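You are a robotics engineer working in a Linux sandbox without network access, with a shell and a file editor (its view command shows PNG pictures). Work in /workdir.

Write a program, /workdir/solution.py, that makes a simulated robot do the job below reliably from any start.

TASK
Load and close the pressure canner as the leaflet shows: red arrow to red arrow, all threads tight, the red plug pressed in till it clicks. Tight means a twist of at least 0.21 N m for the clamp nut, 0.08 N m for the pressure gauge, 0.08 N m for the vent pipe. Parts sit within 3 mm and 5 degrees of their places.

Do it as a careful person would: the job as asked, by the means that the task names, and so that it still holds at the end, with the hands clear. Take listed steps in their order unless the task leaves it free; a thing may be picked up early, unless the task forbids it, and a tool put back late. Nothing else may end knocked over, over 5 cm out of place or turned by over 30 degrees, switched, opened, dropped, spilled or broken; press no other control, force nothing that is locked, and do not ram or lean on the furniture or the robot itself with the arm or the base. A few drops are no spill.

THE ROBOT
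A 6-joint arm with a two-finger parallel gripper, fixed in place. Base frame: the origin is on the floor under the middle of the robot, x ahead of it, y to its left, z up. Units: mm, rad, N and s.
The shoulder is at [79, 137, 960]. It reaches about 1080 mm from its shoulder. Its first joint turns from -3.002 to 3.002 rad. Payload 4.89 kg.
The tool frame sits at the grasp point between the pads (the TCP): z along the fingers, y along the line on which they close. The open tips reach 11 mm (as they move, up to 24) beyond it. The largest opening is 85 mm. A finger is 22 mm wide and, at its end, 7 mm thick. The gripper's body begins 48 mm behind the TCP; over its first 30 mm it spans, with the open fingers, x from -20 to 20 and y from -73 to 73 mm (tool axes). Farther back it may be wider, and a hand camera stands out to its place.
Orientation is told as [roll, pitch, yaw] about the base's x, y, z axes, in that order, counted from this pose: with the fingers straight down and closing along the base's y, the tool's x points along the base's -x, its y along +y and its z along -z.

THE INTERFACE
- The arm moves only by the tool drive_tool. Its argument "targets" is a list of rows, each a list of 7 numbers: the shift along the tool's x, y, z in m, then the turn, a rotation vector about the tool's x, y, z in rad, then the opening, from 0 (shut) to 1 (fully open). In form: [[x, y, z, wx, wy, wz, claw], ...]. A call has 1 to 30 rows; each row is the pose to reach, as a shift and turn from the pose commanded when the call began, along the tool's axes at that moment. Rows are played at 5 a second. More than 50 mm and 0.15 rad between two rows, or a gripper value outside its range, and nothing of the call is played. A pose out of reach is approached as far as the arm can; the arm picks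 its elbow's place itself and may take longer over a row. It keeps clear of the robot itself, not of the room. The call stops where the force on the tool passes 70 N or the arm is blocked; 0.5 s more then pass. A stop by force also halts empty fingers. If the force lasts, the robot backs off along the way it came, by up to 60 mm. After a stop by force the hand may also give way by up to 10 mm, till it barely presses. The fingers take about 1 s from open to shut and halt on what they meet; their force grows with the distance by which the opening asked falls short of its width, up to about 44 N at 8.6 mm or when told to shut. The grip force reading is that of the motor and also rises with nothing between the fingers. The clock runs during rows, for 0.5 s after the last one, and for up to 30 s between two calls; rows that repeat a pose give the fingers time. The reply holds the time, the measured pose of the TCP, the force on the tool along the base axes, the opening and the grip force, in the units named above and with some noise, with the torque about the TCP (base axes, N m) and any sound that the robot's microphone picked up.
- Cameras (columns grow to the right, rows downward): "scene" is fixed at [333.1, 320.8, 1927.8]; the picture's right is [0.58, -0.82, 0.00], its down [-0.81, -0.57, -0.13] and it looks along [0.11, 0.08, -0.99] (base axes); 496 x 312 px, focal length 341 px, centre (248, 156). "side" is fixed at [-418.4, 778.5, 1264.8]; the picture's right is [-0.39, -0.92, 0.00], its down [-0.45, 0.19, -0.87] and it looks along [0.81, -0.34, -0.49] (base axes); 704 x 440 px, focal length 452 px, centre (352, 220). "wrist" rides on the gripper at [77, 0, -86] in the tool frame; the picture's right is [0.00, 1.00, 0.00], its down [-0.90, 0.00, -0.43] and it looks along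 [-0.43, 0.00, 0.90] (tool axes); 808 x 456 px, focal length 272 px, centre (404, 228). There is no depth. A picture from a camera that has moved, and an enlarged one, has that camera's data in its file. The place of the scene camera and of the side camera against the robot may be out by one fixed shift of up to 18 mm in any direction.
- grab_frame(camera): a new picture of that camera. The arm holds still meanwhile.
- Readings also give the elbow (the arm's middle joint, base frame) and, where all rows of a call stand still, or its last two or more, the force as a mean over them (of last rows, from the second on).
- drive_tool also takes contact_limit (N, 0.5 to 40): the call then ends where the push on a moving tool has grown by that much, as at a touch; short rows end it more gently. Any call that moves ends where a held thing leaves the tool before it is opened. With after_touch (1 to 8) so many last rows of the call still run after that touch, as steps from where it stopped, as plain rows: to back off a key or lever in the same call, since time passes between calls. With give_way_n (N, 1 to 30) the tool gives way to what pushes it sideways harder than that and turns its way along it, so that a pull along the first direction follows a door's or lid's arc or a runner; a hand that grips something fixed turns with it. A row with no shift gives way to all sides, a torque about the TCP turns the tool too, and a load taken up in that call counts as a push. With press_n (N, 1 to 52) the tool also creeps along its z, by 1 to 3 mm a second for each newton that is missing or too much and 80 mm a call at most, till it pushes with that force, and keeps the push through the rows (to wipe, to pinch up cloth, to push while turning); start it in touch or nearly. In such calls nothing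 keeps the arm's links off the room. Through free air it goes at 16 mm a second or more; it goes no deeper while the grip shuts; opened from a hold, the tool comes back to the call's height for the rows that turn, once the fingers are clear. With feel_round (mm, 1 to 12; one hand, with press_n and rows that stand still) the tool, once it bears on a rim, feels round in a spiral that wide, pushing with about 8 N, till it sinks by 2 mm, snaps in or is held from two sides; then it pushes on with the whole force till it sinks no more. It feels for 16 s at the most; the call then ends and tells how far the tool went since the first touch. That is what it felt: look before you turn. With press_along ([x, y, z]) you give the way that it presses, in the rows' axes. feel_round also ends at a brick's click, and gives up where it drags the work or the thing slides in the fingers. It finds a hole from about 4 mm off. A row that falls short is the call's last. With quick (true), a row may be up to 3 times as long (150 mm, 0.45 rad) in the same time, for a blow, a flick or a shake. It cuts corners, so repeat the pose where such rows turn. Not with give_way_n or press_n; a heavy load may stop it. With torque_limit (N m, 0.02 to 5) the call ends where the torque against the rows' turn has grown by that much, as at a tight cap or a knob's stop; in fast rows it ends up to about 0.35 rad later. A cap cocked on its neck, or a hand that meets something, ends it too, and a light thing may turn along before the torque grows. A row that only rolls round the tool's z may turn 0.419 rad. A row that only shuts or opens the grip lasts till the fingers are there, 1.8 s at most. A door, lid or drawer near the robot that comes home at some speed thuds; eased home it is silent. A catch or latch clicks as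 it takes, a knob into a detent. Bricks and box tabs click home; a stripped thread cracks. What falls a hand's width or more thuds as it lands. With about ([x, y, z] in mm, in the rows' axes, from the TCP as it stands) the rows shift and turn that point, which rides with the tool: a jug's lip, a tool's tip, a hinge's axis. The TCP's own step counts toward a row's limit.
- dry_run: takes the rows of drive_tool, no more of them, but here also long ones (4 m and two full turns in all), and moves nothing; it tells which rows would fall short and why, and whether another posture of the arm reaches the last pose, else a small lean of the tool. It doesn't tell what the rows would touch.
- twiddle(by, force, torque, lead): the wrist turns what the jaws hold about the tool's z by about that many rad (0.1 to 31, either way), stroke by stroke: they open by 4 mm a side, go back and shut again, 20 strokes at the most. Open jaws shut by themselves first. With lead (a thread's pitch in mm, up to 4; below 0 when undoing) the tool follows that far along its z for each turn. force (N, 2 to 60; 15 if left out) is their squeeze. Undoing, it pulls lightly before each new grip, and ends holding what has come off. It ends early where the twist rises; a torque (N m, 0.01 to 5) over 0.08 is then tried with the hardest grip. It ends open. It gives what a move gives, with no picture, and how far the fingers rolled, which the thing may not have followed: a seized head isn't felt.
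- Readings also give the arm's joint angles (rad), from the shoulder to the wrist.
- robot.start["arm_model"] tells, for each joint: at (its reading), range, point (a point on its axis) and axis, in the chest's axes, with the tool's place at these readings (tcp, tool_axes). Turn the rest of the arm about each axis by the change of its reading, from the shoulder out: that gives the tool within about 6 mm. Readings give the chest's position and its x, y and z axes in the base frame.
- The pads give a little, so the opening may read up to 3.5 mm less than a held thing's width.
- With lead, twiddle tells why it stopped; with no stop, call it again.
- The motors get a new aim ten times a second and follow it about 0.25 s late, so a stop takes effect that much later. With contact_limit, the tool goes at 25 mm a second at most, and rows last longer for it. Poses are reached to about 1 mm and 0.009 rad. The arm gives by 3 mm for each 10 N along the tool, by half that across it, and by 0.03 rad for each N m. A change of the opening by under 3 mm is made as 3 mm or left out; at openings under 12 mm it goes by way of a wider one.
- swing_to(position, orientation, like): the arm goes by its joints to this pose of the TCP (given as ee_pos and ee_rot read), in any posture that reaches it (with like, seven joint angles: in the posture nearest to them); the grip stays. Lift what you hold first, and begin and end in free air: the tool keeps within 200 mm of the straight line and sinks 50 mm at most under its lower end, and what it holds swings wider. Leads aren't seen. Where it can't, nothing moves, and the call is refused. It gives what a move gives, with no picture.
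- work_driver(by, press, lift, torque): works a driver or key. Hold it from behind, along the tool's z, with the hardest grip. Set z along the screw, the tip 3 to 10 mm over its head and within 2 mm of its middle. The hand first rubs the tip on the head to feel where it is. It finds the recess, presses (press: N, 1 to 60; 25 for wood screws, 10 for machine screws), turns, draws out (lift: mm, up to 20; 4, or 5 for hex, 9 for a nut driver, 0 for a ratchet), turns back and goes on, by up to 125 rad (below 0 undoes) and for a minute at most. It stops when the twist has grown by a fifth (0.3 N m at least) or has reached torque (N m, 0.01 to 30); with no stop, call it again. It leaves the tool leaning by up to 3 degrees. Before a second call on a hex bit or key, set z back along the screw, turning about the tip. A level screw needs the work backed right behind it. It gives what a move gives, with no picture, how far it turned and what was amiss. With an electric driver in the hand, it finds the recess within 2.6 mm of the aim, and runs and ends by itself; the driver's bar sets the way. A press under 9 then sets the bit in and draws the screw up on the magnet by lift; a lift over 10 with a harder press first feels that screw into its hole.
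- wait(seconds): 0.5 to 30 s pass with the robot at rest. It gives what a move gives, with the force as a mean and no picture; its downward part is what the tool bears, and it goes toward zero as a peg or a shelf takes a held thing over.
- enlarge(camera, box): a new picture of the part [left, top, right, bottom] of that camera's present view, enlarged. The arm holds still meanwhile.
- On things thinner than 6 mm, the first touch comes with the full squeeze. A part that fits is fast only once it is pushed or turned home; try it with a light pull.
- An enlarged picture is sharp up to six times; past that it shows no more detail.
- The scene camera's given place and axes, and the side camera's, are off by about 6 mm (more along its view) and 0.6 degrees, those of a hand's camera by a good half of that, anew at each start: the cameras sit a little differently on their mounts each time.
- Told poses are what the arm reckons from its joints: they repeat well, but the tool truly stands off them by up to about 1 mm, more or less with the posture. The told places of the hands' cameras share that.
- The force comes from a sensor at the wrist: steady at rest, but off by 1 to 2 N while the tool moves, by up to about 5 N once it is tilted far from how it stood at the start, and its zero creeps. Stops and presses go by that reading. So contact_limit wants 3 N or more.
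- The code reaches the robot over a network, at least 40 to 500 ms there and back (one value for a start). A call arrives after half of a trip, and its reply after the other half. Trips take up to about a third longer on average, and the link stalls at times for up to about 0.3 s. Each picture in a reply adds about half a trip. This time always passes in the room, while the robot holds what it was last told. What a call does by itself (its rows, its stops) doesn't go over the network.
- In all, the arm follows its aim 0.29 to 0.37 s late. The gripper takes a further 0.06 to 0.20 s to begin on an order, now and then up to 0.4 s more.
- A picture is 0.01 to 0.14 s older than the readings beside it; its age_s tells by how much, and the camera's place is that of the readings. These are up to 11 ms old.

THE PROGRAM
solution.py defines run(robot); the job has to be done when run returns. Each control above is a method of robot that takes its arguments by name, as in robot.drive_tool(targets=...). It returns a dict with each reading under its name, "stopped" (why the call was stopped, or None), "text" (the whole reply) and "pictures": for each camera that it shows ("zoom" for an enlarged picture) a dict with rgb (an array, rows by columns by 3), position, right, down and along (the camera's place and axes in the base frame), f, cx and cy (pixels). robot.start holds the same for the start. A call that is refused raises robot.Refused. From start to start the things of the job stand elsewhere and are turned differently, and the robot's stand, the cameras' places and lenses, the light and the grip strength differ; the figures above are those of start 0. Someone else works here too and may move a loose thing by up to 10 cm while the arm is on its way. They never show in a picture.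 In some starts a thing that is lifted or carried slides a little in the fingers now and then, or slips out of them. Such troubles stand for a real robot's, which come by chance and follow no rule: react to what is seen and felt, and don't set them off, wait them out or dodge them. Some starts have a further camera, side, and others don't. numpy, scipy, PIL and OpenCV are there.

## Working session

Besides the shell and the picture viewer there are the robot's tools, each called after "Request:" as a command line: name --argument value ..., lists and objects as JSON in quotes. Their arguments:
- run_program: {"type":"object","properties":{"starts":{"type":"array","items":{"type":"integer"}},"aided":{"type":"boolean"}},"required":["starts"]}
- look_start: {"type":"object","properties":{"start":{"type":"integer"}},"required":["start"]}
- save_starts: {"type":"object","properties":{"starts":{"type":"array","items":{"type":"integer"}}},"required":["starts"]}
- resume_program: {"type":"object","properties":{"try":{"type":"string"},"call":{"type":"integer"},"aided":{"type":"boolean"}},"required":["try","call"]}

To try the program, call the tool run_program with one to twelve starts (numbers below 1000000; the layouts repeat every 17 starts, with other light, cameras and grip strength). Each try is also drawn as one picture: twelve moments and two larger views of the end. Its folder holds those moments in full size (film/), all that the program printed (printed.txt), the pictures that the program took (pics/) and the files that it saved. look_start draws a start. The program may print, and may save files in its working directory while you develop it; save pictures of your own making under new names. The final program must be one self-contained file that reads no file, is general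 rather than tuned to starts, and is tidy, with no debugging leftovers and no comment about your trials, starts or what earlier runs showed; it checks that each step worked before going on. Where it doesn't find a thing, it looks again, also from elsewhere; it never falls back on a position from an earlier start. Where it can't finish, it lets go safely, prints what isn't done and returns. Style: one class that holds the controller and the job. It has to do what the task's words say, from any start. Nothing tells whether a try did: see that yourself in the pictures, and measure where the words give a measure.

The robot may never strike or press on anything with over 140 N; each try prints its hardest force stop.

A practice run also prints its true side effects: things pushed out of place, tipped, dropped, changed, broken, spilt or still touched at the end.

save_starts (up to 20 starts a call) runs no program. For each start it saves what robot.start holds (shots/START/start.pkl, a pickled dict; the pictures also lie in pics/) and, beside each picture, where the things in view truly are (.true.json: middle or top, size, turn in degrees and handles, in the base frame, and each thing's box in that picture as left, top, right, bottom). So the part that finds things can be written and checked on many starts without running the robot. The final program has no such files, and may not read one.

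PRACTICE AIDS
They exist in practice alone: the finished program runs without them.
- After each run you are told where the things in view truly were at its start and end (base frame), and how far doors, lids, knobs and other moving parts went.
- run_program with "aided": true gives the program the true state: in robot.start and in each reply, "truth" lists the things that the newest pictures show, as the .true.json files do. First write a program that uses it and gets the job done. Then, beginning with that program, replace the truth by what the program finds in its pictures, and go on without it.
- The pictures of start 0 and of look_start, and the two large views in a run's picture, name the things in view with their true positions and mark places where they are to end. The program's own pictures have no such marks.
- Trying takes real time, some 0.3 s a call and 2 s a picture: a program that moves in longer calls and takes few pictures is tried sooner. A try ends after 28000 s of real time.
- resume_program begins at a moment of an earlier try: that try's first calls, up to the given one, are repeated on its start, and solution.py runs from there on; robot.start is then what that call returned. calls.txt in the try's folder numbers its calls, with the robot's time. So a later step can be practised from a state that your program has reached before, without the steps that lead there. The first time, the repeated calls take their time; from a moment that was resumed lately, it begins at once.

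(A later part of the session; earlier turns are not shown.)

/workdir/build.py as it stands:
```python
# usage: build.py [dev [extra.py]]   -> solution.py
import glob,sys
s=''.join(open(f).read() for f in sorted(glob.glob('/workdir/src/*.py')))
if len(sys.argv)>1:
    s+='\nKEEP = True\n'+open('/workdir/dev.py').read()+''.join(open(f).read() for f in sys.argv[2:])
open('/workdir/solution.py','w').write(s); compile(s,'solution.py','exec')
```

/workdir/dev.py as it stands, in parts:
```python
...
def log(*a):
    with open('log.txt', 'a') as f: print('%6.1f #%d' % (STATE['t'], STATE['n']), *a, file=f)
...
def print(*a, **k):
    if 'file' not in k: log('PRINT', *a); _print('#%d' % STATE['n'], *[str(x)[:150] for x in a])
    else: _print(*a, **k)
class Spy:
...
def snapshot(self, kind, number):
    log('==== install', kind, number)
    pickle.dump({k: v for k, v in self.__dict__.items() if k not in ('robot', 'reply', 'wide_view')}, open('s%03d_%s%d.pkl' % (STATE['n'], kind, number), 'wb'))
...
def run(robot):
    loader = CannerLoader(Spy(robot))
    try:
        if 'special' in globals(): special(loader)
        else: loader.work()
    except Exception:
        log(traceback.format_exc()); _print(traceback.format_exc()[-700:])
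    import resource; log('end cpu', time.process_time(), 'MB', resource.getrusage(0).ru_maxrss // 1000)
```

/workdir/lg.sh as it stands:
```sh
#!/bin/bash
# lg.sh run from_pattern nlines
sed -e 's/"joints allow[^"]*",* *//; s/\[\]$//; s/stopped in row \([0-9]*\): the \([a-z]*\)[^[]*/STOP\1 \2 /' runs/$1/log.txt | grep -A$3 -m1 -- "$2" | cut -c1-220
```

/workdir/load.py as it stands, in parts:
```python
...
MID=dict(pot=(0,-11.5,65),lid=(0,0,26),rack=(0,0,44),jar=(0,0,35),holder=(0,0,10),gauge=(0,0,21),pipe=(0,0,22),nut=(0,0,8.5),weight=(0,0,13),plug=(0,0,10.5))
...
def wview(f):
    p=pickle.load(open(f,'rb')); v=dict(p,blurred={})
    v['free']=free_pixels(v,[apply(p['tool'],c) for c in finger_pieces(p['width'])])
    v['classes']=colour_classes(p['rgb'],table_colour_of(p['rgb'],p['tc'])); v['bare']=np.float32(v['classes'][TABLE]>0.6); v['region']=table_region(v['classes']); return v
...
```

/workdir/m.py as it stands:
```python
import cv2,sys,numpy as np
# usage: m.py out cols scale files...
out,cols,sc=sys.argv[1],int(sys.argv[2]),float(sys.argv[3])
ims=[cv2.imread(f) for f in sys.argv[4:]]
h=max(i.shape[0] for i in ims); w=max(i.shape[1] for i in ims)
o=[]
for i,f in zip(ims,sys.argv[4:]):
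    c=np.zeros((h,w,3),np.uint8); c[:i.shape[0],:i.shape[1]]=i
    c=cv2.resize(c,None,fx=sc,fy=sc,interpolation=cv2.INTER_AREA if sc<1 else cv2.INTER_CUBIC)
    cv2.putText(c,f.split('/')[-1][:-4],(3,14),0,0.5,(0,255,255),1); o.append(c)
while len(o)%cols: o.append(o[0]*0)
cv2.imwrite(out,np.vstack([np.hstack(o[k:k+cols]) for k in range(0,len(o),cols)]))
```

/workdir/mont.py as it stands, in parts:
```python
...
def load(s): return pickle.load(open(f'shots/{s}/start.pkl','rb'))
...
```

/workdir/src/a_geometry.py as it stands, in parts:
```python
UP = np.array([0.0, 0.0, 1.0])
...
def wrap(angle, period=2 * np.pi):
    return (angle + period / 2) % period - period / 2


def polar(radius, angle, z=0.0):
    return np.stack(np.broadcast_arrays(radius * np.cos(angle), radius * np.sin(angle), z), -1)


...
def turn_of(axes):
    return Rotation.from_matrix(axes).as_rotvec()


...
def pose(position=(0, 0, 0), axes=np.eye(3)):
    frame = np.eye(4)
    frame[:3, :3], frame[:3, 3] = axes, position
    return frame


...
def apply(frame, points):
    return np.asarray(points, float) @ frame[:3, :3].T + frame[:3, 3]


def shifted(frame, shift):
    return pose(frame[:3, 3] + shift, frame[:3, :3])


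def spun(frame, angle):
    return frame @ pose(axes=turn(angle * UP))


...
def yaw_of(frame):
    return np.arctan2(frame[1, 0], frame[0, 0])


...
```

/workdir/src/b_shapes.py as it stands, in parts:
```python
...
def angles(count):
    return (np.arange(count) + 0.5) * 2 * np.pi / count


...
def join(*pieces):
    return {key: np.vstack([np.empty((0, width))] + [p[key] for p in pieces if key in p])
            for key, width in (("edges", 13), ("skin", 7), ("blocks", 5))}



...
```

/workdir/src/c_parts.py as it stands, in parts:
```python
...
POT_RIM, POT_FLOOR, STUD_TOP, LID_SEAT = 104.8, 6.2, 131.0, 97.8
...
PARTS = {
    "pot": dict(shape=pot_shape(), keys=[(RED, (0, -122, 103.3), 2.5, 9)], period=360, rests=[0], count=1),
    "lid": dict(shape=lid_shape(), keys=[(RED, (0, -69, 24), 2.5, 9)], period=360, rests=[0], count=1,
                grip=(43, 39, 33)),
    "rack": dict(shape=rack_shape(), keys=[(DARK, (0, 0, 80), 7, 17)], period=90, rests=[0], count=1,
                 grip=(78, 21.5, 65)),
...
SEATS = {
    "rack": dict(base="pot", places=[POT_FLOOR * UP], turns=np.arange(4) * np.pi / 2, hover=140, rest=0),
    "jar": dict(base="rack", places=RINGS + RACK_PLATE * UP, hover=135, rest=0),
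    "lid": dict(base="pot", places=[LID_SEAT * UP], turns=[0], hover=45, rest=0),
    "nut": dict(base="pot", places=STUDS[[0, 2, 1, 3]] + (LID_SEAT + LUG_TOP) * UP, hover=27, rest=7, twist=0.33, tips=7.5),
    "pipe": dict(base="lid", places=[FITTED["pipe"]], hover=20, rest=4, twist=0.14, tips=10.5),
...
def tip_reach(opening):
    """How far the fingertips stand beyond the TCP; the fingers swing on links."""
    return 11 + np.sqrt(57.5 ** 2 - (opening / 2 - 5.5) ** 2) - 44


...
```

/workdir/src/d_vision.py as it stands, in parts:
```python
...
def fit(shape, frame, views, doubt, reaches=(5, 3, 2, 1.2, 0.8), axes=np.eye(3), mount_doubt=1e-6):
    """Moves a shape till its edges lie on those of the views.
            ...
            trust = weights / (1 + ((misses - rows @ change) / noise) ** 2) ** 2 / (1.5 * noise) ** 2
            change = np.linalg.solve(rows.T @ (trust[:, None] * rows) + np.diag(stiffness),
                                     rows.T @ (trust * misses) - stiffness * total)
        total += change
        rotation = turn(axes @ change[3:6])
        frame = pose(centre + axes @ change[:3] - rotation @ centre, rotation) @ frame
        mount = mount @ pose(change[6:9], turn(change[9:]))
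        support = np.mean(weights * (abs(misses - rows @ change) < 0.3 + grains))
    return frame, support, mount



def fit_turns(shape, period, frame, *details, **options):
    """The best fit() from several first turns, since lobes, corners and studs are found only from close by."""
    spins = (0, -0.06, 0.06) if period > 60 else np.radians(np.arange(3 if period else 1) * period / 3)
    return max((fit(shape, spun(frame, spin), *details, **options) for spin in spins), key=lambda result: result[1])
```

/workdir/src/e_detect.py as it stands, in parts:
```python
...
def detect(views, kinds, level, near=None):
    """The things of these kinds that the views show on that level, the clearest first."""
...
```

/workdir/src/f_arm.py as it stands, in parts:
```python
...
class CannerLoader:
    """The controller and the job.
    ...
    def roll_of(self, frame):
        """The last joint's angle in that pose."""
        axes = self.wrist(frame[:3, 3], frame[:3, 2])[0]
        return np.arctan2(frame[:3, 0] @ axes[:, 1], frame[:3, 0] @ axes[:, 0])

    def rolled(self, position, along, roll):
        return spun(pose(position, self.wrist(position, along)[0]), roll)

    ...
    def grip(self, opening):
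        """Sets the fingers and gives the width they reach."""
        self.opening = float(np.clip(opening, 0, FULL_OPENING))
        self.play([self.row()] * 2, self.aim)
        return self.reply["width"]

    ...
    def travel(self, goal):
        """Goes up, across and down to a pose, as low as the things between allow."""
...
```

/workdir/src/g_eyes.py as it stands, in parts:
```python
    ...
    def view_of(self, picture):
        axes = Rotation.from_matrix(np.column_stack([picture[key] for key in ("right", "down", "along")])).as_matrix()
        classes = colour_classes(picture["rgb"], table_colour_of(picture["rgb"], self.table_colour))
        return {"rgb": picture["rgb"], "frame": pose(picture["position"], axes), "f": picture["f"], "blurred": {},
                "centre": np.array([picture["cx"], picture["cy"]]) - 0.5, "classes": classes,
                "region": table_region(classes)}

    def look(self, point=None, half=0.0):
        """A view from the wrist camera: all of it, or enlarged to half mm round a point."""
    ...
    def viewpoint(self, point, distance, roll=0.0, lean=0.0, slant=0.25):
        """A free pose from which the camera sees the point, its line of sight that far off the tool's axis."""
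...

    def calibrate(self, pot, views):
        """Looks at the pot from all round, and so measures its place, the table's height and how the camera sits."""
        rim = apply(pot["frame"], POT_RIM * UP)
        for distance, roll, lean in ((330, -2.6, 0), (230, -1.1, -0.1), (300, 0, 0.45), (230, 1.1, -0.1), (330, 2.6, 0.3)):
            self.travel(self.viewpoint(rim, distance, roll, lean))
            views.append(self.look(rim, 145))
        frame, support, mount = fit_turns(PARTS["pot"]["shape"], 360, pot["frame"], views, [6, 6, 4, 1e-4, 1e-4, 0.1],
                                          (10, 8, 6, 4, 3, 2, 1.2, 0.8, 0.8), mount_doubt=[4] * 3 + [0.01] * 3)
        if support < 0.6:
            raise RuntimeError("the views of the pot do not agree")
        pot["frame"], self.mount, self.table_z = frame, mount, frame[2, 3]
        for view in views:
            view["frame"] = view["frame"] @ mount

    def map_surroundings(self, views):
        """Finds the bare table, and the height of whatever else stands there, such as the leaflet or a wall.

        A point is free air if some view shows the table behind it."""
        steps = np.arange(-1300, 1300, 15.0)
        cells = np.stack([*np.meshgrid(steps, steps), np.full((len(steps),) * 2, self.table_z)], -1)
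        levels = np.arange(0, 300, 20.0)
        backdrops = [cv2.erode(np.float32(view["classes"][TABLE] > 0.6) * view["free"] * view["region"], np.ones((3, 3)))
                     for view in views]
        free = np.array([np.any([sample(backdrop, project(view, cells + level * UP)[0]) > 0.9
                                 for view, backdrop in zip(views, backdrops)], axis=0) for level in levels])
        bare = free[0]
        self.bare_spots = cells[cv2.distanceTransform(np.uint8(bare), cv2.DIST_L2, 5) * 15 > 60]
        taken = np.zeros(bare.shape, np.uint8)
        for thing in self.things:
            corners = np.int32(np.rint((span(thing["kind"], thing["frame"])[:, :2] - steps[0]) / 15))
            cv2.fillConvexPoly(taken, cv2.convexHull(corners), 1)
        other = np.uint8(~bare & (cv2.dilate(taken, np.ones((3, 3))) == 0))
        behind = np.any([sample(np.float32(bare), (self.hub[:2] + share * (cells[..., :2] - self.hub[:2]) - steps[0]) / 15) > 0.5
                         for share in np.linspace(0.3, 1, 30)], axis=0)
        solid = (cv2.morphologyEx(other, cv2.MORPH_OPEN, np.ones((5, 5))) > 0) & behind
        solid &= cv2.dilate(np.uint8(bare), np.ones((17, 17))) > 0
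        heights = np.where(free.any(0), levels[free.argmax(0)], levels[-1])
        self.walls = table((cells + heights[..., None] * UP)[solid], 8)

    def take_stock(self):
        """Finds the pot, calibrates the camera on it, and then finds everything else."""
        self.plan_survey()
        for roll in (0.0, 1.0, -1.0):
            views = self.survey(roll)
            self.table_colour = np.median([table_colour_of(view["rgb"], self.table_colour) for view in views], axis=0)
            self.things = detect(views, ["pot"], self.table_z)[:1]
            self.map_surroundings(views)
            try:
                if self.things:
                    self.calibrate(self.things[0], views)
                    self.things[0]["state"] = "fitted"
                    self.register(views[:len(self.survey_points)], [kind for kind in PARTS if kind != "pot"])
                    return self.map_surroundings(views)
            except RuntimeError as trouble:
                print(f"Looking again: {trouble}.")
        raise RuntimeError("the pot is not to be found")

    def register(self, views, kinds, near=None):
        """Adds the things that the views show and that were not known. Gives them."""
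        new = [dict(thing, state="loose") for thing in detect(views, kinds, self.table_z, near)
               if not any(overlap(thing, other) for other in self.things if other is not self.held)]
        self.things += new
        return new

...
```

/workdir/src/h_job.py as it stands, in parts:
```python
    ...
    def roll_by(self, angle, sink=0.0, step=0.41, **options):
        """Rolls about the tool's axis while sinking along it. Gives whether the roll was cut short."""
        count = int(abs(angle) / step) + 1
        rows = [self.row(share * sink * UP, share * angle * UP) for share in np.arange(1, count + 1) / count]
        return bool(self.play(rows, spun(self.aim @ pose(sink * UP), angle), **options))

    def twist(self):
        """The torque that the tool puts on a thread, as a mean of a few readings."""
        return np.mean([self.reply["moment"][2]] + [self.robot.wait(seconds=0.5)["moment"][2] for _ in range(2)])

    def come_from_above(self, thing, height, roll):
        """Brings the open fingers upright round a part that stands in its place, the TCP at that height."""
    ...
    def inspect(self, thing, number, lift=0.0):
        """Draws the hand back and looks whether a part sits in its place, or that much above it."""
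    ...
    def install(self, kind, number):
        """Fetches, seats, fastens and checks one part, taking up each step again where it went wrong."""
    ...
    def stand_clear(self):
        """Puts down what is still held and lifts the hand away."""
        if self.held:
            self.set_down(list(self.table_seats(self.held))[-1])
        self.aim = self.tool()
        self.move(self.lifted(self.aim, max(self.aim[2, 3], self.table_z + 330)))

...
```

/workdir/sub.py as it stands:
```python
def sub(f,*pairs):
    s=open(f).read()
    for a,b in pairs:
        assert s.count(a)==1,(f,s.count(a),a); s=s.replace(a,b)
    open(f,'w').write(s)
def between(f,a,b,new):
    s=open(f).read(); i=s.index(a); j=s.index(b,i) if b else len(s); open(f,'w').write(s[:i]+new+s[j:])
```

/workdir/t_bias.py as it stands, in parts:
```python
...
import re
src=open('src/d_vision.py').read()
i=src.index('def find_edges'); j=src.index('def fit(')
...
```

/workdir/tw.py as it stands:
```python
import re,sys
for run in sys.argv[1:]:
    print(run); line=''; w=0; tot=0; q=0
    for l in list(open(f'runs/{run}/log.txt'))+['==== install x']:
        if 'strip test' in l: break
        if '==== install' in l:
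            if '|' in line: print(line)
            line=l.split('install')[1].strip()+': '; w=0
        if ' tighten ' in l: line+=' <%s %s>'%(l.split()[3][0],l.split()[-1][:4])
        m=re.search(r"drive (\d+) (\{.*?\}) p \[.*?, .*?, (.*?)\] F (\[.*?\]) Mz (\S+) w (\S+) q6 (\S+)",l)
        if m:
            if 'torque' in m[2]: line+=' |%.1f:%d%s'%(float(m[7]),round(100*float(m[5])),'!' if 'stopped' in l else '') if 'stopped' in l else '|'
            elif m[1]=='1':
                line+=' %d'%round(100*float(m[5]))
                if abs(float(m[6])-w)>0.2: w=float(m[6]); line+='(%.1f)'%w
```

```bash
cd /workdir && cat > e1.py <<'E'
from sub import *
between('src/g_eyes.py','    def calibrate(self','    def map_surroundings','''    def calibrate(self, pot, views):
        """Looks at the pot from all round, and so measures its place, the table's height and how the camera sits."""
        rim, close = apply(pot["frame"], POT_RIM * UP), []
        for distance, roll, lean in ((330, -2.6, 0), (230, -1.1, -0.1), (300, 0, 0.45), (230, 1.1, -0.1), (330, 2.6, 0.3)):
            self.travel(self.viewpoint(rim, distance, roll, lean))
            close.append(self.look(rim, 150))
        frame, support, mount = fit_pot_and_camera(pot["frame"], close, views)
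        if support < 0.6:
            raise RuntimeError("the views of the pot do not agree")
        pot["frame"], self.mount, self.table_z = frame, mount, frame[2, 3]
        for view in views:
            view["frame"] = view["frame"] @ mount

''')
sub('src/g_eyes.py',('''            self.things = detect(views, ["pot"], self.table_z)[:1]
''','''            pots = [pot for view in views for pot in detect([view], ["pot"], self.table_z)]
            self.things = sorted(pots, key=lambda pot: -pot["score"])[:1]
'''),('self.register(views[:len(self.survey_points)], [','self.register(views, ['))
sub('src/d_vision.py',('''    return frame, support, mount



def fit_turns''','''    return frame, support, mount


def best_fit_of(results):
    return max(results, key=lambda result: result[1])


def fit_turns'''),('''    return max((fit(shape, spun(frame, spin), *details, **options) for spin in spins), key=lambda result: result[1])
''','''    return best_fit_of(fit(shape, spun(frame, spin), *details, **options) for spin in spins)


def fit_shifts(shape, frame, *details):
    """The best fit() from several first places, since the two edges of a rim are easily taken for each other."""
    shifts = [0 * UP, *polar(7, angles(6)), *polar(14, angles(12))]
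    return best_fit_of(fit(shape, shifted(frame, shift), *details) for shift in shifts)


def fit_pot_and_camera(frame, close, far):
    """The pot's frame, its support and the camera's correction, from close views all round it and some far ones.

    Each close view alone puts the pot elsewhere; the shift of the camera that reconciles them is the first guess."""
    shape, doubt, reaches = PARTS["pot"]["shape"], [6, 6, 6, 1e-4, 1e-4, 0.1], (8, 6, 4, 3, 2, 1.2, 0.8)
    places = [fit_shifts(shape, frame, [view], doubt, reaches)[0][:3, 3] - frame[:3, 3] for view in close]
    rows = [np.hstack([np.eye(3), -view["frame"][:3, :3]]) for view in close]
    shifts = np.linalg.lstsq(np.vstack([*rows, 0.2 * np.eye(6)]), np.concatenate([*places, np.zeros(6)]), rcond=None)[0]
    first = pose(shifts[3:])
    views = [dict(view, frame=view["frame"] @ first) for view in close + far]
    frame, support, mount = fit_turns(shape, 360, shifted(frame, shifts[:3]), views, doubt, (*reaches, 0.8),
                                      mount_doubt=[4] * 3 + [0.01] * 3)
    return frame, support, first @ mount

'''))
E
python e1.py; cat > t7.py <<'E'
from load import *
import sys
for run in ['010_start7','010_start13','010_start10','010_start11','010_start0','010_start9','009_start14','008_start2','008_start1','008_start4']:
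    fs=sorted(glob.glob(f'runs/{run}/w*.pkl'))[:16]
    ps=[pickle.load(open(f,'rb')) for f in fs]
    k=next(i for i,p in enumerate(ps) if p['f']!=ps[0]['f'])
    vs=[wview(f) for f in fs[1:k+5]]
    sv,close=vs[:-5],vs[-5:]
    t=time.time()
    th=sorted([p for v in sv for p in detect([v],['pot'],735.)],key=lambda p:-p['score'])
    tr=[t for t in close[1]['truth'] if 'pot' in t['name']][0]
    frame,support,mount=fit_pot_and_camera(th[0]['frame'],close,sv)
    print(run,len(sv),np.array([p['score'] for p in th]),apply(th[0]['frame'],MID['pot'])-tr['centre'],'sup %.2f'%support,apply(frame,MID['pot'])-tr['centre'],mount[:3,3],turn_of(mount[:3,:3])*1e3,'%.1f'%(time.time()-t))
E
python t7.py
```

```text
010_start7 6 [0.72 0.3 ] [-1.76 11.55 -8.37] sup 0.86 [-0.62  1.61 -2.24] [-5.17  0.18 -8.6 ] [ 3.01 -6.22  6.9 ] 10.5
010_start13 6 [0.5  0.49 0.25] [-3.   -1.64  0.97] sup 0.87 [ 0.8   0.18 -0.6 ] [0.32 0.54 9.57] [ -0.3  -10.25  -2.96] 8.8
010_start10 6 [0.65 0.47] [-1.96 -1.89  4.79] sup 0.91 [-0.27  0.15 -0.7 ] [-0.13  1.35  7.75] [ 3.43  1.31 -4.47] 11.0
010_start11 6 [0.67] [-0.09 -2.21  3.06] sup 0.89 [-0.01  0.49 -0.88] [2.21 0.04 5.47] [ 2.79 -2.48 -6.31] 8.1
010_start0 7 [0.66 0.64 0.24] [-0.73  3.64  2.5 ] sup 0.87 [ 0.12  0.92 -0.75] [-0.95 -1.52  2.5 ] [ 3.24 -5.88 -1.71] 9.1
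010_start9 6 [0.68 0.2 ] [-0.18 -3.42 -1.34] sup 0.86 [ 0.54 -0.07 -0.28] [ 1.13  2.71 -0.93] [-1.03  4.24 -2.82] 9.3
009_start14 7 [0.64 0.54 0.48] [ 6.49  0.23 -1.16] sup 0.87 [ 0.37 -0.59 -1.44] [ 0.32 -1.34 -3.27] [10.35  4.44 -1.08] 11.9
008_start2 6 [0.75 0.58] [-0.28 -2.87 -1.  ] sup 0.91 [-0.94 -0.65 -1.31] [ 2.13 -0.39 -0.34] [-0.02 -0.68  0.35] 9.6
008_start1 6 [0.39 0.33] [-1.67  2.05 -2.4 ] sup 0.84 [ 0.58  2.07 -1.24] [2.05 2.16 1.94] [ 5.03 -4.27  3.79] 6.6
008_start4 7 [0.55 0.54 0.49] [ 3.32  1.32 -0.18] sup 0.90 [-0.87 -0.26 -0.01] [ 0.24 -3.19 -1.51] [ 0.56  1.37 -2.53] 7.5
```

```bash
cd /workdir && ./lg.sh 010_start10 "install pipe" 22; ls runs/010_start10 | grep -A12 pipe0 | head -0; ls runs/010_start10/o* | tail -12
```

```text
1104.4 #510 ==== install pipe 0
1118.1 #517 register pipe 0.82 [1021  336  744] t90 ERR [ 0.1  1.2 -1. ] tilt 90/90 yaw -171/95
1118.1 #517 plan None
1118.1 #517 plan lean 89 tilt 30 roll 0.1 w 42 open 64 at [-17.2   7.7  21. ]
1124.8 #520 pregrasp sup 0.32 d [-0.1 -0.3 -0.2] tilt 0.8 dyaw -2.1 col 0.00 ERR [ 0.2  1.  -1. ] tilt 89/90 yaw -176/95
1124.8 #520 PRINT Trying again: the pipe has been moved.
1139.4 #528 register pipe 0.52 [1021  336  744] t89 ERR [-0.1  0.8 -0.6] tilt 89/90 yaw 17/95
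1150.3 #534 register pipe 0.83 [1021  336  744] t90 ERR [ 0.1  1.  -0.7] tilt 90/90 yaw -22/95
1150.3 #534 plan None
1150.3 #534 plan lean 89 tilt 30 roll 0.1 w 42 open 64 at [-16.9   7.4  21. ]
1156.9 #537 pregrasp sup 0.31 d [1.2 0.3 0.2] tilt 2.9 dyaw 3.0 col 0.00 ERR [ 0.2  1.2 -0.5] tilt 90/90 yaw -171/95
1156.9 #537 PRINT Trying again: the pipe has been moved.
1171.5 #545 register pipe 0.57 [1021  336  745] t92 ERR [-1.1  1.  -1.2] tilt 92/90 yaw -152/95
1182.7 #551 register pipe 0.85 [1021  336  745] t90 ERR [-0.4  0.9 -0.2] tilt 90/90 yaw -153/95
1182.7 #551 plan None
1182.7 #551 plan lean 89 tilt 30 roll 0.1 w 42 open 64 at [-16.3   7.3  21. ]
1189.1 #554 pregrasp sup 0.29 d [-1.5 -0.1  0.4] tilt 3.7 dyaw -0.1 col 0.00 ERR [-0.6  0.9 -0.3] tilt 91/90 yaw -174/95
1189.1 #554 PRINT Trying again: the pipe has been moved.
1204.3 #562 register pipe 0.56 [1020  336  745] t91 ERR [-0.7  0.9 -0.7] tilt 91/90 yaw -149/95
1215.4 #568 register pipe 0.84 [1021  336  745] t90 ERR [-0.4  0.8 -0. ] tilt 90/90 yaw -21/95
1215.4 #568 plan None
1215.4 #568 plan lean 89 tilt 30 roll 0.1 w 42 open 64 at [-16.2   6.9  21. ]
1221.8 #571 pregrasp sup 0.29 d [-0.9 -0.3 -0.4] tilt 1.1 dyaw -2.5 col 0.00 ERR [-1.3  0.6  0. ] tilt 89/90 yaw -176/95
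runs/010_start10/o462_insp.jpg
runs/010_start10/o510_insp.jpg
runs/010_start10/o520_pre.jpg
runs/010_start10/o537_pre.jpg
runs/010_start10/o554_pre.jpg
runs/010_start10/o571_pre.jpg
runs/010_start10/o588_pre.jpg
runs/010_start10/o605_pre.jpg
runs/010_start10/o622_pre.jpg
runs/010_start10/o639_pre.jpg
runs/010_start10/o656_pre.jpg
runs/010_start10/o673_pre.jpg
```

```bash
cd /workdir && grep -v "drive\|height over" runs/010_start11/log.txt | cut -c1-420 | sed -n '1,3p;/install nut 3/,$p' | head -30
```

```text
  69.6 #33 calib [2.2  0.05 5.46] [ 2.78 -2.44 -6.31] tz 734.1 sup 0.89 d [-0.2  2.1 -2.6] tilt 0.0 dyaw -0.1 ERR [-0.   0.5 -0.9] tilt 0/0 yaw -41/-42
  69.6 #33 register nut 1.00 [281 447 734] t0; plug 0.96 [535 154 734] t0; nut 0.86 [114 632 734] t0; nut 0.85 [155 570 734] t0; rack 0.84 [701 341 734] t0; lid 0.82 [290 824 733] t0; weight 0.79 [343 420 734] t0; weight 0.79 [227 555 734] t0; jar 0.65 [529 304 734] t0; holder 0.60 [889 288 734] t0; jar 0.56 [901 113 734] t0; jar 0.56 [638 202 734] t0; gauge 0.42 [975 338 737] t53; jar 0.40 [713 124 734] t0; pipe 0.3
  69.6 #33 ==== install rack 0
 940.7 #428 ==== install nut 3
 967.4 #442 register  
1003.6 #459 register  
1039.3 #473 register  
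1039.3 #473 PRINT Trying again: the nut is not to be found.
1077.1 #491 register  
1114.0 #507 register  
1153.1 #524 register  
1153.1 #524 PRINT Trying again: the nut is not to be found.
1192.2 #543 register  
1228.8 #559 register  
1264.4 #575 register  
1264.4 #575 PRINT Trying again: the nut is not to be found.
1301.8 #592 register  
1334.8 #606 register  
1368.7 #620 register  
1368.7 #620 PRINT Trying again: the nut is not to be found.
1406.9 #637 register  
1442.1 #652 register  
1477.1 #666 register  
1477.1 #666 PRINT Trying again: the nut is not to be found.
1512.0 #683 register  
1541.9 #697 register  
1573.7 #711 register  
1573.7 #711 PRINT Trying again: the nut is not to be found.
1607.7 #727 register  
1639.4 #741 register  
```

```bash
cd /workdir && cat > t7.py <<'E'
from load import *
for k,f in enumerate(['runs/010_start10/w514.pkl','runs/010_start10/w517.pkl','runs/010_start10/w520.pkl']):
    try: cv2.imwrite(f'v/a{k:02d}.png',wview(f)['rgb'][:,:,::-1])
    except Exception as e: print(e)
E
python t7.py; ls runs/010_start10/w51*; python m.py v/m.png 2 1.0 v/a00.png v/a01.png v/a02.png runs/010_start10/o520_pre.jpg
```

```text
runs/010_start10/w510.pkl
runs/010_start10/w514.pkl
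runs/010_start10/w517.pkl
```

View /workdir/v/m.png

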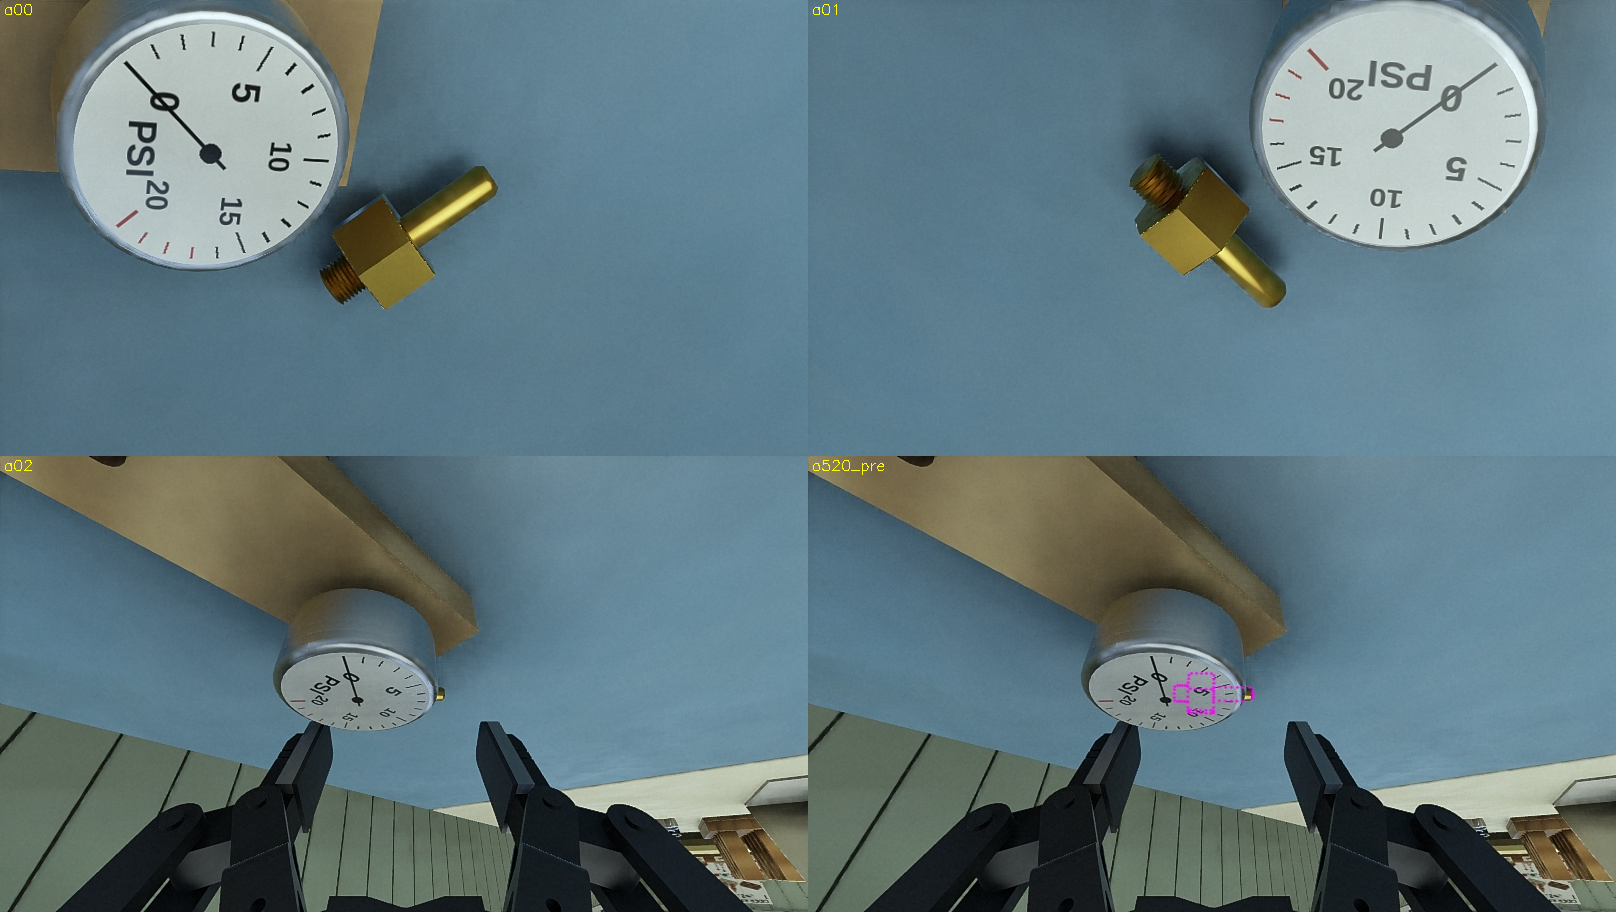

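```bash
cd /workdir && python tw.py 010_start0 010_start9 010_start13 010_start10 010_start11 | cut -c1-330; cat x_strip.py; sed -n '/strip test/,$p' runs/010_start0/log.txt | grep -o "Mz [^ ]* w [^ ]* q6 [^ ]*\|PRINT.*\|drive [0-9]* {'c" | awk '/^Mz/{printf "%d(%s) ", $2*100,$4; next}{print ""; printf "%s ", $0}' | cut -c1-700
```

```text
010_start0
nut 0: |||||| |1.3:-16! 18(31.6) 22 21 28 27 32 25 33 39 34 24(31.2) 8(30.8) <F 0.21> |-2.7:2! 49(30.4) 52 <T 0.35>
nut 1: |||||| |0.0:-11! 12(31.6) 13 14 17 15 11 16 15 22 22 22 40 <T 0.34>
nut 2: |||||| |1.4:-5! 6(30.0) 11 17 23 29 42 48(30.4) 55 <T 0.37>
nut 3: |||||| |1.3:-2! 7(30.4) 10 12 23 29 39 43 59 <T 0.37>
pipe 0: ||| |0.3:-3! 15(20.8) 14 74(21.2) <T 0.70>
gauge 0: ||| |0.9:-3! 9(44.9) 16 17 16 108 <T 0.95>
010_start9
nut 0: |||||| |1.8:-14! 18(31.6) 25 28 31 30 36 34 38 46 42 29(31.3) 6(30.8) <F 0.16> |-2.2:-50! 58(30.4) <T 0.39>
nut 1: |||||| |0.3:-12! 8(31.6) 11 11 13 11 15 11 18 18 23 29 35 38 50 46 17 27(31.3) 11(30.8) 48(29.9) 64(30.4) <T 0.39>
nut 2: |||||| |1.2:-4! 5(30.8) 11 13(30.4) 20 27 34 42(29.9) 49(30.4) 57 <T 0.38>
nut 3: |||||| |1.2:-7! 10(31.3) 15 23 19(30.4) 31 38 44(29.9) 54(30.4) <T 0.35>
pipe 0: ||| |0.4:-10! 12(20.7) 43 <T 0.42>
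gauge 0: ||| |0.5:-1! 6(44.4) 9 11 14 <T 0.13>
010_start13
nut 0: |||||| |1.3:-9! 16(31.6) 19 17 22 31 31 36 29 17(31.2) 6(30.8) <F 0.22> |-2.2:-23! 33(30.0) 40 45(30.4) 54 <T 0.33>
nut 1: |||||| |0.5:-12! 11(31.6) 14 18 16 18 22 24 27 30 36 26 17(31.2) 12(30.4) 46 49 60 <T 0.44>
nut 2: |||||| |1.7:-5! -2(30.4) 8 12 19 28 34(30.0) 43(30.4) 53 <T 0.39>
nut 3: |||||| |1.3:0! 4(30.4) 4 11 15 25 33 44 <T 0.32>
pipe 0: || |0.8:2! 1(20.8) 1 0 1 0 2 2 2 <F 0.32> |1.3:-13! 8 14 65(21.1) <T 0.61>
gauge 0: ||| |1.0:-7! 9(44.9) 12 14 14 59 <T 0.56>
010_start10
nut 0: |||||| |1.2:-1! 10(30.4) 12 12 14 16 25 25 28 31 36(30.0) 32(30.4) 30 39 47 54 51 58 <T 0.39>
nut 1: |||||| |0.1:-7! 14(31.5) 7 17 15 17 14 16 17 19 17 18 23 24 21 15(31.2) 10(30.4) <F 0.39> |-2.3:-21! 29 39(30.0) 48(30.4) 56 <T 0.36>
nut 2: |||||| |1.5:3! 3(30.4) 11 14 19 25 36 43 55 57 <T 0.39>
nut 3: |||||| |1.4:-19! 29(30.4) 38(30.0) 50(30.4) 52 66 <T 0.44>
010_start11
nut 0: |||||| |2.0:-4! 7(30.7) 14(30.4) 19 19 23 23 30 34 38(30.1) 38(30.4) 33 41 46 52 56 <T 0.35>
nut 1: |||||| |0.5:-14! 16(31.6) 17 16 20 21 24 25 35 26 19(31.3) 8(30.7) <F 0.30> |-2.3:-10! 49 <T 0.40>
nut 2: |||||| |1.7:-5! 3(30.4) 8 12 19 23 33 41 54 59 <T 0.37>

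def special(L):
    L.work()
    if int(L.robot.start['ee_pos'][0] * 10) % 2 or not [t for t in L.things if t['kind'] == 'plug' and t['state'] == 'fitted']: return
    print('strip test')
    for thing in [t for t in L.things if t['kind'] == 'nut'][:2] + [L.fitted('gauge')]:
        kind = thing['kind']; width, period = PARTS[kind]['grip'][1], np.radians(PARTS[kind]['period'])
        square = -wrap(yaw_of(thing["frame"]) + np.pi / 2 - yaw_of(L.rolled(thing['frame'][:3, 3], -UP, 0)), period)
        L.opening = width + 14
        L.come_from_above(thing, thing['frame'][2, 3] + SEATS[kind]['tips'] + tip_reach(width), square)
        out = ['zero %.2f' % L.reply['moment'][2]]; L.grip(0)
        for step, count in ((-0.08, 16), (0.08, 14), (0.025, 50)):
            out.append('|')
            for k in range(count):
                L.roll_by(step); out.append('%d' % round(100 * L.reply['moment'][2]) + ('H' if 'heard' in L.reply['text'] else '') + ('(%.2f,%.1f)' % (L.reply['joint angles'][6] - square, L.reply['width']) if k % 5 == 4 else ''))
                if 'crack' in L.reply['text'] or L.reply['stopped'] or L.reply['moment'][2] > 2.2: break
        log('STRIP', kind, ' '.join(out))
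        L.grip(width + 12); L.withdraw()
    L.stand_clear()

PRINT strip test 
drive 9 {'c 3(45.6) -41(31.6) -27(31.2) -7(30.8) -40(30.4) -83(30.8) -76(31.2) -64(31.6) -53(31.6) -40(31.6) -30(31.6) -19(30.8) -30(30.4) -70(30.4) -72(31.2) -62(31.6) -52(31.6) 41(31.6) 28(31.2) 9(30.8) 50(30.4) 87(30.8) 74(31.2) 62(31.6) 49(31.6) 40(31.6) 28(31.2) 10(30.8) 54(30.4) 83(30.8) 68(31.2) 57(31.6) 67(31.6) 52(31.6) 63(31.6) 53(31.6) 46(31.6) 48(31.6) 48(31.6) 41(31.6) 35(31.6) 35(31.6) 32(31.6) 25(31.2) 17(31.2) 19(30.8) 4(30.8) 15(30.4) 25(30.4) 43(30.0) 57(30.4) 75(30.4) 76(30.8) 88(30.8) 74(30.8) 73(31.2) 71(31.2) 65(31.2) 59(31.6) 61(31.6) 65(31.6) 53(31.6) 54(31.6) 53(31.6) 41(31.6) 41(31.6) 40(31.6) 37(31.6) 32(31.6) 23(31.2) 27(31.2) 16(31.2) 12(30.8) 7(30.8) 28(30.4) 37
drive 9 {'c 3(45.6) -2(31.6) 0(31.6) -2(31.6) -1(31.6) 0(31.6) -1(31.6) -2(31.6) -2(31.6) -2(31.6) -1(31.6) 0(31.6) 0(31.6) -2(31.6) -2(31.6) -2(31.6) -1(31.6) 6(31.6) 4(31.6) 5(31.6) 4(31.6) 3(31.6) 4(31.6) 6(31.6) 7(31.6) 8(31.6) 5(31.6) 5(31.6) 5(31.6) 8(31.6) 6(31.6) 5(31.6) 7(31.6) 9(31.6) 9(31.6) 9(31.6) 9(31.6) 19(31.6) 47(31.6) 42(31.6) 39(31.6) 36(31.6) 31(31.2) 26(31.2) 23(31.2) 9(30.8) 14(30.8) 22(30.4) 37(30.4) 56(30.4) 69(30.4) 82(30.4) 89(30.8) 80(30.8) 73(31.2) 75(31.2) 73(31.2) 69(31.6) 64(31.6) 60(31.6) 57(31.6) 54(31.6) 50(31.6) 46(31.6) 44(31.6) 40(31.6) 35(31.6) 32(31.2) 27(31.2) 24(31.2) 21(30.8) 12(30.8) 25(30.4) 37(30.4) 53(30.0) 62(30.4) 80(30.4) 92(30.8) 88(30.8) 78(
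drive 9 {'c 1(59.1) -12(44.9) -13(44.9) -11(44.9) -7(44.9) -4(44.9) -1(44.9) -1(44.9) 0(44.9) -2(44.9) 0(44.9) 0(44.9) -1(44.9) 2(44.9) 1(44.9) 0(44.9) -1(44.9) 3(44.9) 3(44.9) 3(44.9) 3(44.9) 4(44.9) 3(44.9) 4(44.9) 5(44.9) 2(44.9) 5(44.9) 4(44.9) 11(44.9) 12(44.9) 14(44.9) 15(44.9) 17(44.9) 16(44.9) 18(44.9) 17(44.9) 19(44.9) 36(44.9) 73(44.9) 78(44.5) 91(44.5) 98(44.5) 107(44.5) 114(44.9) 100(44.9) 94(44.9) 91(44.9) 85(44.9) 81(44.9) 63(44.9) 66(44.9) 74(44.5) 81(44.5) 94(44.5) 100(44.5) 110(44.9) 119(44.9) 101(44.9) 95(44.9) 89(44.9) 85(44.9) 83(44.9) 63(44.9) 69(44.5) 73(44.5) 86(44.5) 99(44.5) 109(44.5) 115(44.9) 113(44.9) 98(44.9) 94(44.9) 90(44.9) 86(44.9) 64(44.9) 65(44.9) 70(44.5) 
```

```bash
cd /workdir && grep -h "heard" runs/0{08,09,10}*/log.txt | grep -o "heard[^']*" | sort | uniq -c; grep "====" runs/010_start0/log.txt; ls runs/010_start0/s*.pkl; head -5 runs/010_start0/calls.txt | cut -c1-200; ./lg.sh 010_start0 "install nut 0" 42
```

```text
      5 heard: snap
      1 heard: thud
  69.4 #35 ==== install rack 0
 144.3 #58 ==== install jar 0
 190.1 #82 ==== install jar 1
 238.5 #106 ==== install jar 2
 288.4 #131 ==== install jar 3
 333.8 #154 ==== install lid 0
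 374.6 #177 ==== install nut 0
 546.4 #269 ==== install nut 1
 695.1 #343 ==== install nut 2
 841.7 #418 ==== install nut 3
 990.5 #491 ==== install pipe 0
1108.9 #550 ==== install gauge 0
1223.6 #612 ==== install plug 0
1290.5 #647 ==== install weight 0
runs/010_start0/s035_rack0.pkl
runs/010_start0/s058_jar0.pkl
runs/010_start0/s082_jar1.pkl
runs/010_start0/s106_jar2.pkl
runs/010_start0/s131_jar3.pkl
runs/010_start0/s154_lid0.pkl
runs/010_start0/s177_nut0.pkl
runs/010_start0/s269_nut1.pkl
runs/010_start0/s343_nut2.pkl
runs/010_start0/s418_nut3.pkl
runs/010_start0/s491_pipe0.pkl
runs/010_start0/s550_gauge0.pkl
runs/010_start0/s612_plug0.pkl
runs/010_start0/s647_weight0.pkl
1 1.9 s drive_tool
2 5.3 s drive_tool
3 5.4 s grab_frame
4 8.5 s drive_tool
5 10.3 s drive_tool
 374.6 #177 ==== install nut 0
 382.5 #182 register nut 0.80 [420 367 734] t0 ERR [-0.2  1.  -0. ] tilt 0/0 yaw 16/88
 382.5 #182 plan lean 0 tilt 0 roll -0.7 w 30 open 52 at [-2.4 -3.2 27.2]
 389.3 #185 pregrasp sup 0.89 d [ 0.2 -0.3 -0.3] tilt 0.0 dyaw 0.2 col 1.00 ERR [-0.1  0.7 -0.3] tilt 0/0 yaw 16/88
 394.0 #187    drive 8 {'contact_limit': 6} p [418.3, 362.7, 761.6] F [1.4, -0.4, 0.5] Mz 0.01 w 52.4 q6 -0.672  
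 395.7 #188 picked w 31.6
 404.6 #193 refit None True sup 0.88 d [ 0.  -0.1 -0.8] tilt 0.0 dyaw 0.0 ERR [-0.3  0.6 -1.4] tilt 0/0 yaw -44/-44
 404.6 #193 refit pot True sup 0.85 d [0.5 0.1 0.5] tilt 0.0 dyaw -0.2 ERR [ 0.1  0.7 -0.9] tilt 0/0 yaw -44/-44
 409.5 #196 hold sup 0.95 d [0.4 0.8 4.5] tilt 0.8 dyaw -5.1 moved [-0.2  0.4 -0.7] ERR [-0.2  0.2 -1.5] tilt 0/0 yaw -4/69
 409.5 #196 refit None True sup 0.85 d [0. 0. 0.] tilt 0.0 dyaw 0.0 ERR [ 0.1  0.7 -0.9] tilt 0/0 yaw -44/-44
 414.8 #198    drive 15 {'contact_limit': 6} p [638.0, 501.4, 884.3] F [1.5, 0.1, 1.1] Mz -0.01 w 30.4 q6 0.002 STOP14 force 
 414.8 #198    height over seat 6.6 off [0.16 0.25]
 419.5 #202 inspect sup 0.94 d [ 0.2 -0.1 -0.1] tilt 0.3 dyaw -6.4 ERR [ 0.3  0.7 -1.1] tilt 0/0 yaw -38/68
 432.2 #206    drive 9 {'contact_limit': 6} p [641.5, 503.7, 887.3] F [1.3, -0.1, 0.5] Mz 0.01 w 44.5 q6 -2.861  
 437.6 #208    drive 15 {'torque_limit': 0.14850000000000002} p [641.4, 503.6, 886.3] F [1.6, -0.4, 0.6] Mz 0.05 w 31.6 q6 2.896  
 448.3 #212    drive 14 {'torque_limit': 0.14850000000000002} p [641.3, 503.2, 885.0] F [1.0, -0.3, 0.1] Mz 0.01 w 31.6 q6 2.897  
 459.2 #216    drive 14 {'torque_limit': 0.14850000000000002} p [641.2, 503.4, 884.3] F [1.0, 0.0, 1.1] Mz 0.01 w 31.6 q6 2.901  
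 470.7 #220    drive 14 {'torque_limit': 0.14850000000000002} p [641.1, 503.1, 882.9] F [0.7, 0.1, 0.8] Mz 0.03 w 31.6 q6 2.899  
 480.9 #224    drive 14 {'torque_limit': 0.14850000000000002} p [641.2, 503.2, 881.9] F [0.8, 0.0, 0.4] Mz 0.01 w 31.6 q6 2.894  
 493.5 #228    drive 14 {'torque_limit': 0.14850000000000002} p [641.3, 503.2, 880.7] F [1.0, -0.6, 0.8] Mz 0.01 w 31.6 q6 2.899  
 503.8 #232    drive 14 {'torque_limit': 0.14850000000000002} p [641.5, 503.5, 880.3] F [0.2, 0.2, 0.5] Mz -0.16 w 31.6 q6 1.285 STOP12 torque 
 505.9 #234    drive 1 {} p [641.5, 503.5, 880.3] F [1.3, -0.1, 0.7] Mz 0.18 w 31.6 q6 1.321  
 506.8 #235    drive 1 {} p [641.5, 503.5, 880.3] F [0.9, 0.0, 1.3] Mz 0.22 w 31.6 q6 1.4  
 507.8 #236    drive 1 {} p [641.5, 503.5, 880.3] F [0.9, -0.3, 1.4] Mz 0.21 w 31.6 q6 1.477  
 508.8 #237    drive 1 {} p [641.5, 503.5, 880.3] F [2.0, 0.9, 0.6] Mz 0.28 w 31.6 q6 1.555  
 509.7 #238    drive 1 {} p [641.5, 503.5, 880.3] F [1.2, -0.1, 0.4] Mz 0.27 w 31.6 q6 1.637  
 510.7 #239    drive 1 {} p [641.6, 503.5, 880.3] F [0.9, -0.5, 0.3] Mz 0.32 w 31.6 q6 1.714  
 513.8 #242    drive 1 {} p [641.6, 503.5, 880.2] F [2.7, 0.9, 0.6] Mz 0.25 w 31.6 q6 1.792  
 514.8 #243    drive 1 {} p [641.6, 503.5, 880.2] F [1.4, 0.1, 0.7] Mz 0.33 w 31.6 q6 1.876  
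 517.9 #246    drive 1 {} p [641.6, 503.5, 880.2] F [2.0, 0.3, 0.2] Mz 0.39 w 31.6 q6 1.95  
 521.1 #249    drive 1 {} p [641.1, 503.7, 880.1] F [1.0, 0.1, 0.5] Mz 0.34 w 31.6 q6 2.035  
 524.2 #252    drive 1 {} p [641.1, 503.8, 880.1] F [1.5, -0.3, 0.1] Mz 0.24 w 31.2 q6 2.117  
 525.2 #253    drive 1 {} p [641.1, 503.8, 880.1] F [1.6, -0.1, 0.7] Mz 0.08 w 30.8 q6 2.204  
 525.2 #253 tighten False zero -0.018 last 0.213
 534.0 #258    drive 14 {'torque_limit': 0.14850000000000002} p [640.9, 503.6, 880.6] F [1.0, 0.1, 1.3] Mz 0.02 w 30.4 q6 -2.651 STOP2 torque 
 536.4 #260    drive 1 {} p [641.2, 503.4, 880.6] F [1.1, -0.3, 0.4] Mz 0.49 w 30.4 q6 -2.648  
 539.5 #263    drive 1 {} p [641.2, 503.4, 880.6] F [1.0, 0.1, 0.6] Mz 0.52 w 30.4 q6 -2.574  
 541.7 #265 tighten True zero -0.018 last 0.350
 546.4 #269 inspect sup 0.88 d [-0.1 -0.2 -0.2] tilt 0.4 dyaw -3.9 ERR [ 0.1  0.6 -0.3] tilt 0/0 yaw -36/-1
 546.4 #269 ==== install nut 1
 556.0 #274 register nut 0.86 [286 452 734] t0 ERR [ 0.3  1.1 -0.4] tilt 0/0 yaw 10/-170
 556.0 #274 plan lean 0 tilt 0 roll 0.0 w 30 open 52 at [ 0.   0.  27.2]
 561.4 #277 pregrasp sup 0.97 d [ 0.   0.  -0.1] tilt 0.0 dyaw 0.1 col 0.94 ERR [ 0.4  1.1 -0.5] tilt 0/0 yaw 10/-170
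```

```bash
cd /workdir && grep -B6 -A6 "thud" runs/0{08,09,10}*/log.txt | cut -c1-330
cat > snap.py <<'E'
# usage: snap.py snapshot.pkl -> prints python that restores it
import sys,pickle,base64,zlib
d=pickle.load(open(sys.argv[1],'rb'))
print("import base64,zlib\nSNAP=pickle.loads(zlib.decompress(base64.b64decode(%r)))"%base64.b64encode(zlib.compress(pickle.dumps(d))).decode())
E
python snap.py runs/010_start0/s177_nut0.pkl > x_snap.py; ls -la x_snap.py; sed -n '175,178p' runs/010_start0/calls.txt
```

```text
runs/008_start2/log.txt-1270.6 #568 hold sup 0.89 d [ 0.2  0.2 -0.5] tilt 0.3 dyaw 0.0 ERR [ 0.  -0.9 -1.3] tilt 0/0 yaw 108/-16
runs/008_start2/log.txt-1270.6 #568 canner sup 0.49 d [-1.1  0.9 -0.1] tilt 0.0 dyaw 0.1 ERR [-0.9  0.5 -1.4] tilt 0/0 yaw -40/-41
runs/008_start2/log.txt-1273.2 #569    drive 4 {} p [570.8, 580.2, 917.4] F [0.3, 0.7, -1.4] Mz -0.03 w 44.4 q6 0.12  ["joints allow a turn about the tool's z of: [2.793, -3.142]"]
runs/008_start2/log.txt-1276.2 #570    drive 12 {'contact_limit': 6} p [570.0, 580.6, 908.0] F [0.1, 0.8, -1.5] Mz -0.04 w 44.4 q6 0.122 stopped in row 11: the force on the tool changed by as much as was asked; the commanded po ["joints allow a turn about the tool's z of: [2.793, -3.142]"]
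runs/008_start2/log.txt-1276.2 #570    height over seat 6.2 off [-0.8   0.62]
runs/008_start2/log.txt-1276.2 #570    height over seat 6.2 off [-0.8   0.62]
runs/008_start2/log.txt:1277.9 #571    drive 2 {} p [570.7, 579.6, 908.0] F [0.4, 0.5, -0.6] Mz -0.04 w 54.5 q6 0.12  ["joints allow a turn about the tool's z of: [2.793, -3.142]", 'heard: thud']
runs/008_start2/log.txt-1279.6 #572    drive 4 {} p [572.9, 580.1, 906.3] F [-0.1, 0.2, -0.7] Mz -0.04 w 54.5 q6 0.119  ["joints allow a turn about the tool's z of: [2.793, -3.142]"]
runs/008_start2/log.txt-1282.1 #573    drive 8 {} p [573.2, 580.3, 906.4] F [0.3, 0.1, -1.1] Mz -0.04 w 54.5 q6 -2.801  ["joints allow a turn about the tool's z of: [5.76, -0.175]"]
runs/008_start2/log.txt-1286.3 #576    drive 2 {} p [573.2, 580.3, 906.4] F [0.1, 0.2, -0.5] Mz -0.04 w 40.5 q6 -2.798  ["joints allow a turn about the tool's z of: [5.76, -0.175]"]
runs/008_start2/log.txt-1290.4 #577    drive 14 {'torque_limit': 0.06300000000000001} p [573.4, 580.4, 905.4] F [0.6, 0.1, -1.2] Mz -0.02 w 40.5 q6 2.899  ["joints allow a turn about the tool's z of: [0.0, -5.934]"]
runs/008_start2/log.txt-1291.9 #578    drive 2 {} p [573.4, 580.4, 905.4] F [-0.1, 0.2, -1.0] Mz -0.04 w 54.5 q6 2.899  ["joints allow a turn about the tool's z of: [0.0, -5.934]"]
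runs/008_start2/log.txt-1293.7 #579    drive 4 {} p [573.4, 580.4, 905.4] F [0.3, 0.2, -1.1] Mz -0.02 w 54.5 q6 2.899  ["joints allow a turn about the tool's z of: [0.0, -5.934]"]
-rw-r--r-- 1 agent agent 18404 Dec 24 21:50 x_snap.py
175 373.1 s drive_tool
176 374.6 s drive_tool
177 374.7 s grab_frame
178 377.1 s drive_tool
```

```bash
cd /workdir && python - <<'E'
from sub import *
sub('dev.py',("    loader = CannerLoader(Spy(robot))\n","""    if 'SNAP' in globals():
        loader = CannerLoader.__new__(CannerLoader); loader.__dict__.update(SNAP); loader.robot, loader.reply = Spy(robot), robot.start
        loader.wide_view = loader.view_of(robot.grab_frame(camera='wrist')['pictures']['wrist'])
    else: loader = CannerLoader(Spy(robot))
"""))
E
cat > x_nuts.py <<'E'

def special(L):
    nuts = []
    def soft(self, target, zero): return True
    CannerLoader.tighten = soft
    SEATS['nut']['twist'] = 0.2
    for k in range(4):
        L.install('nut', k); nuts.append([t for t in L.things if t['kind'] == 'nut' and t['state'] == 'fitted'][-1])
        log('RUN DOWN', k, 'q6', L.reply['joint angles'][6])
    def probe(k, back, level, most=34):
        thing = nuts[k]; width, period = 30.5, np.radians(36)
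        square = -wrap(yaw_of(thing["frame"]) - yaw_of(L.rolled(thing['frame'][:3, 3], -UP, 0)), period)
        L.opening = width + 14
        L.come_from_above(thing, thing['frame'][2, 3] + 7.5 + tip_reach(width), square)
        zero = np.mean([L.robot.wait(seconds=0.5)['moment'][2] for _ in range(3)])
        w = L.grip(0); out = ['w%.1f' % w]
        if w > 31:
            L.grip(42); L.roll_by(period / 2); out.append('w%.1f' % L.grip(0))
        r0 = L.roll_of(L.aim)
        out.append('m%d' % round(100 * (L.reply['moment'][2] - zero)))
        for step, count in ((-0.05, back), (0.05, most)):
            out.append('|'); w = 0
            for j in range(count):
                L.roll_by(step); m = L.reply['moment'][2] - zero
                out.append('%d' % round(100 * m) + ('H' if 'heard' in L.reply['text'] else '') + ('(%.1f)' % L.reply['width'] if abs(L.reply['width'] - w) > 0.5 else ''))
                if abs(L.reply['width'] - w) > 0.5: w = L.reply['width']
                if step > 0 and m > level or m < -0.7: break
        out.append('net %.2f rest %.2f' % (L.roll_of(L.aim) - r0, L.twist() - zero))
        log('PROBE', k, ' '.join(out))
        thing['frame'] = spun(thing['frame'], -(L.roll_of(L.aim) - r0))
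        L.grip(width + 12); L.inspect(thing, k)
    for back, level in ((0, 0.2), (3, 0.33), (4, 0.45), (5, 0.65), (6, 0.65)):
        for k in range(4): probe(k, back, level)
    L.stand_clear()
E
python build.py dev x_snap.py x_nuts.py
```

```text
(no output)
```

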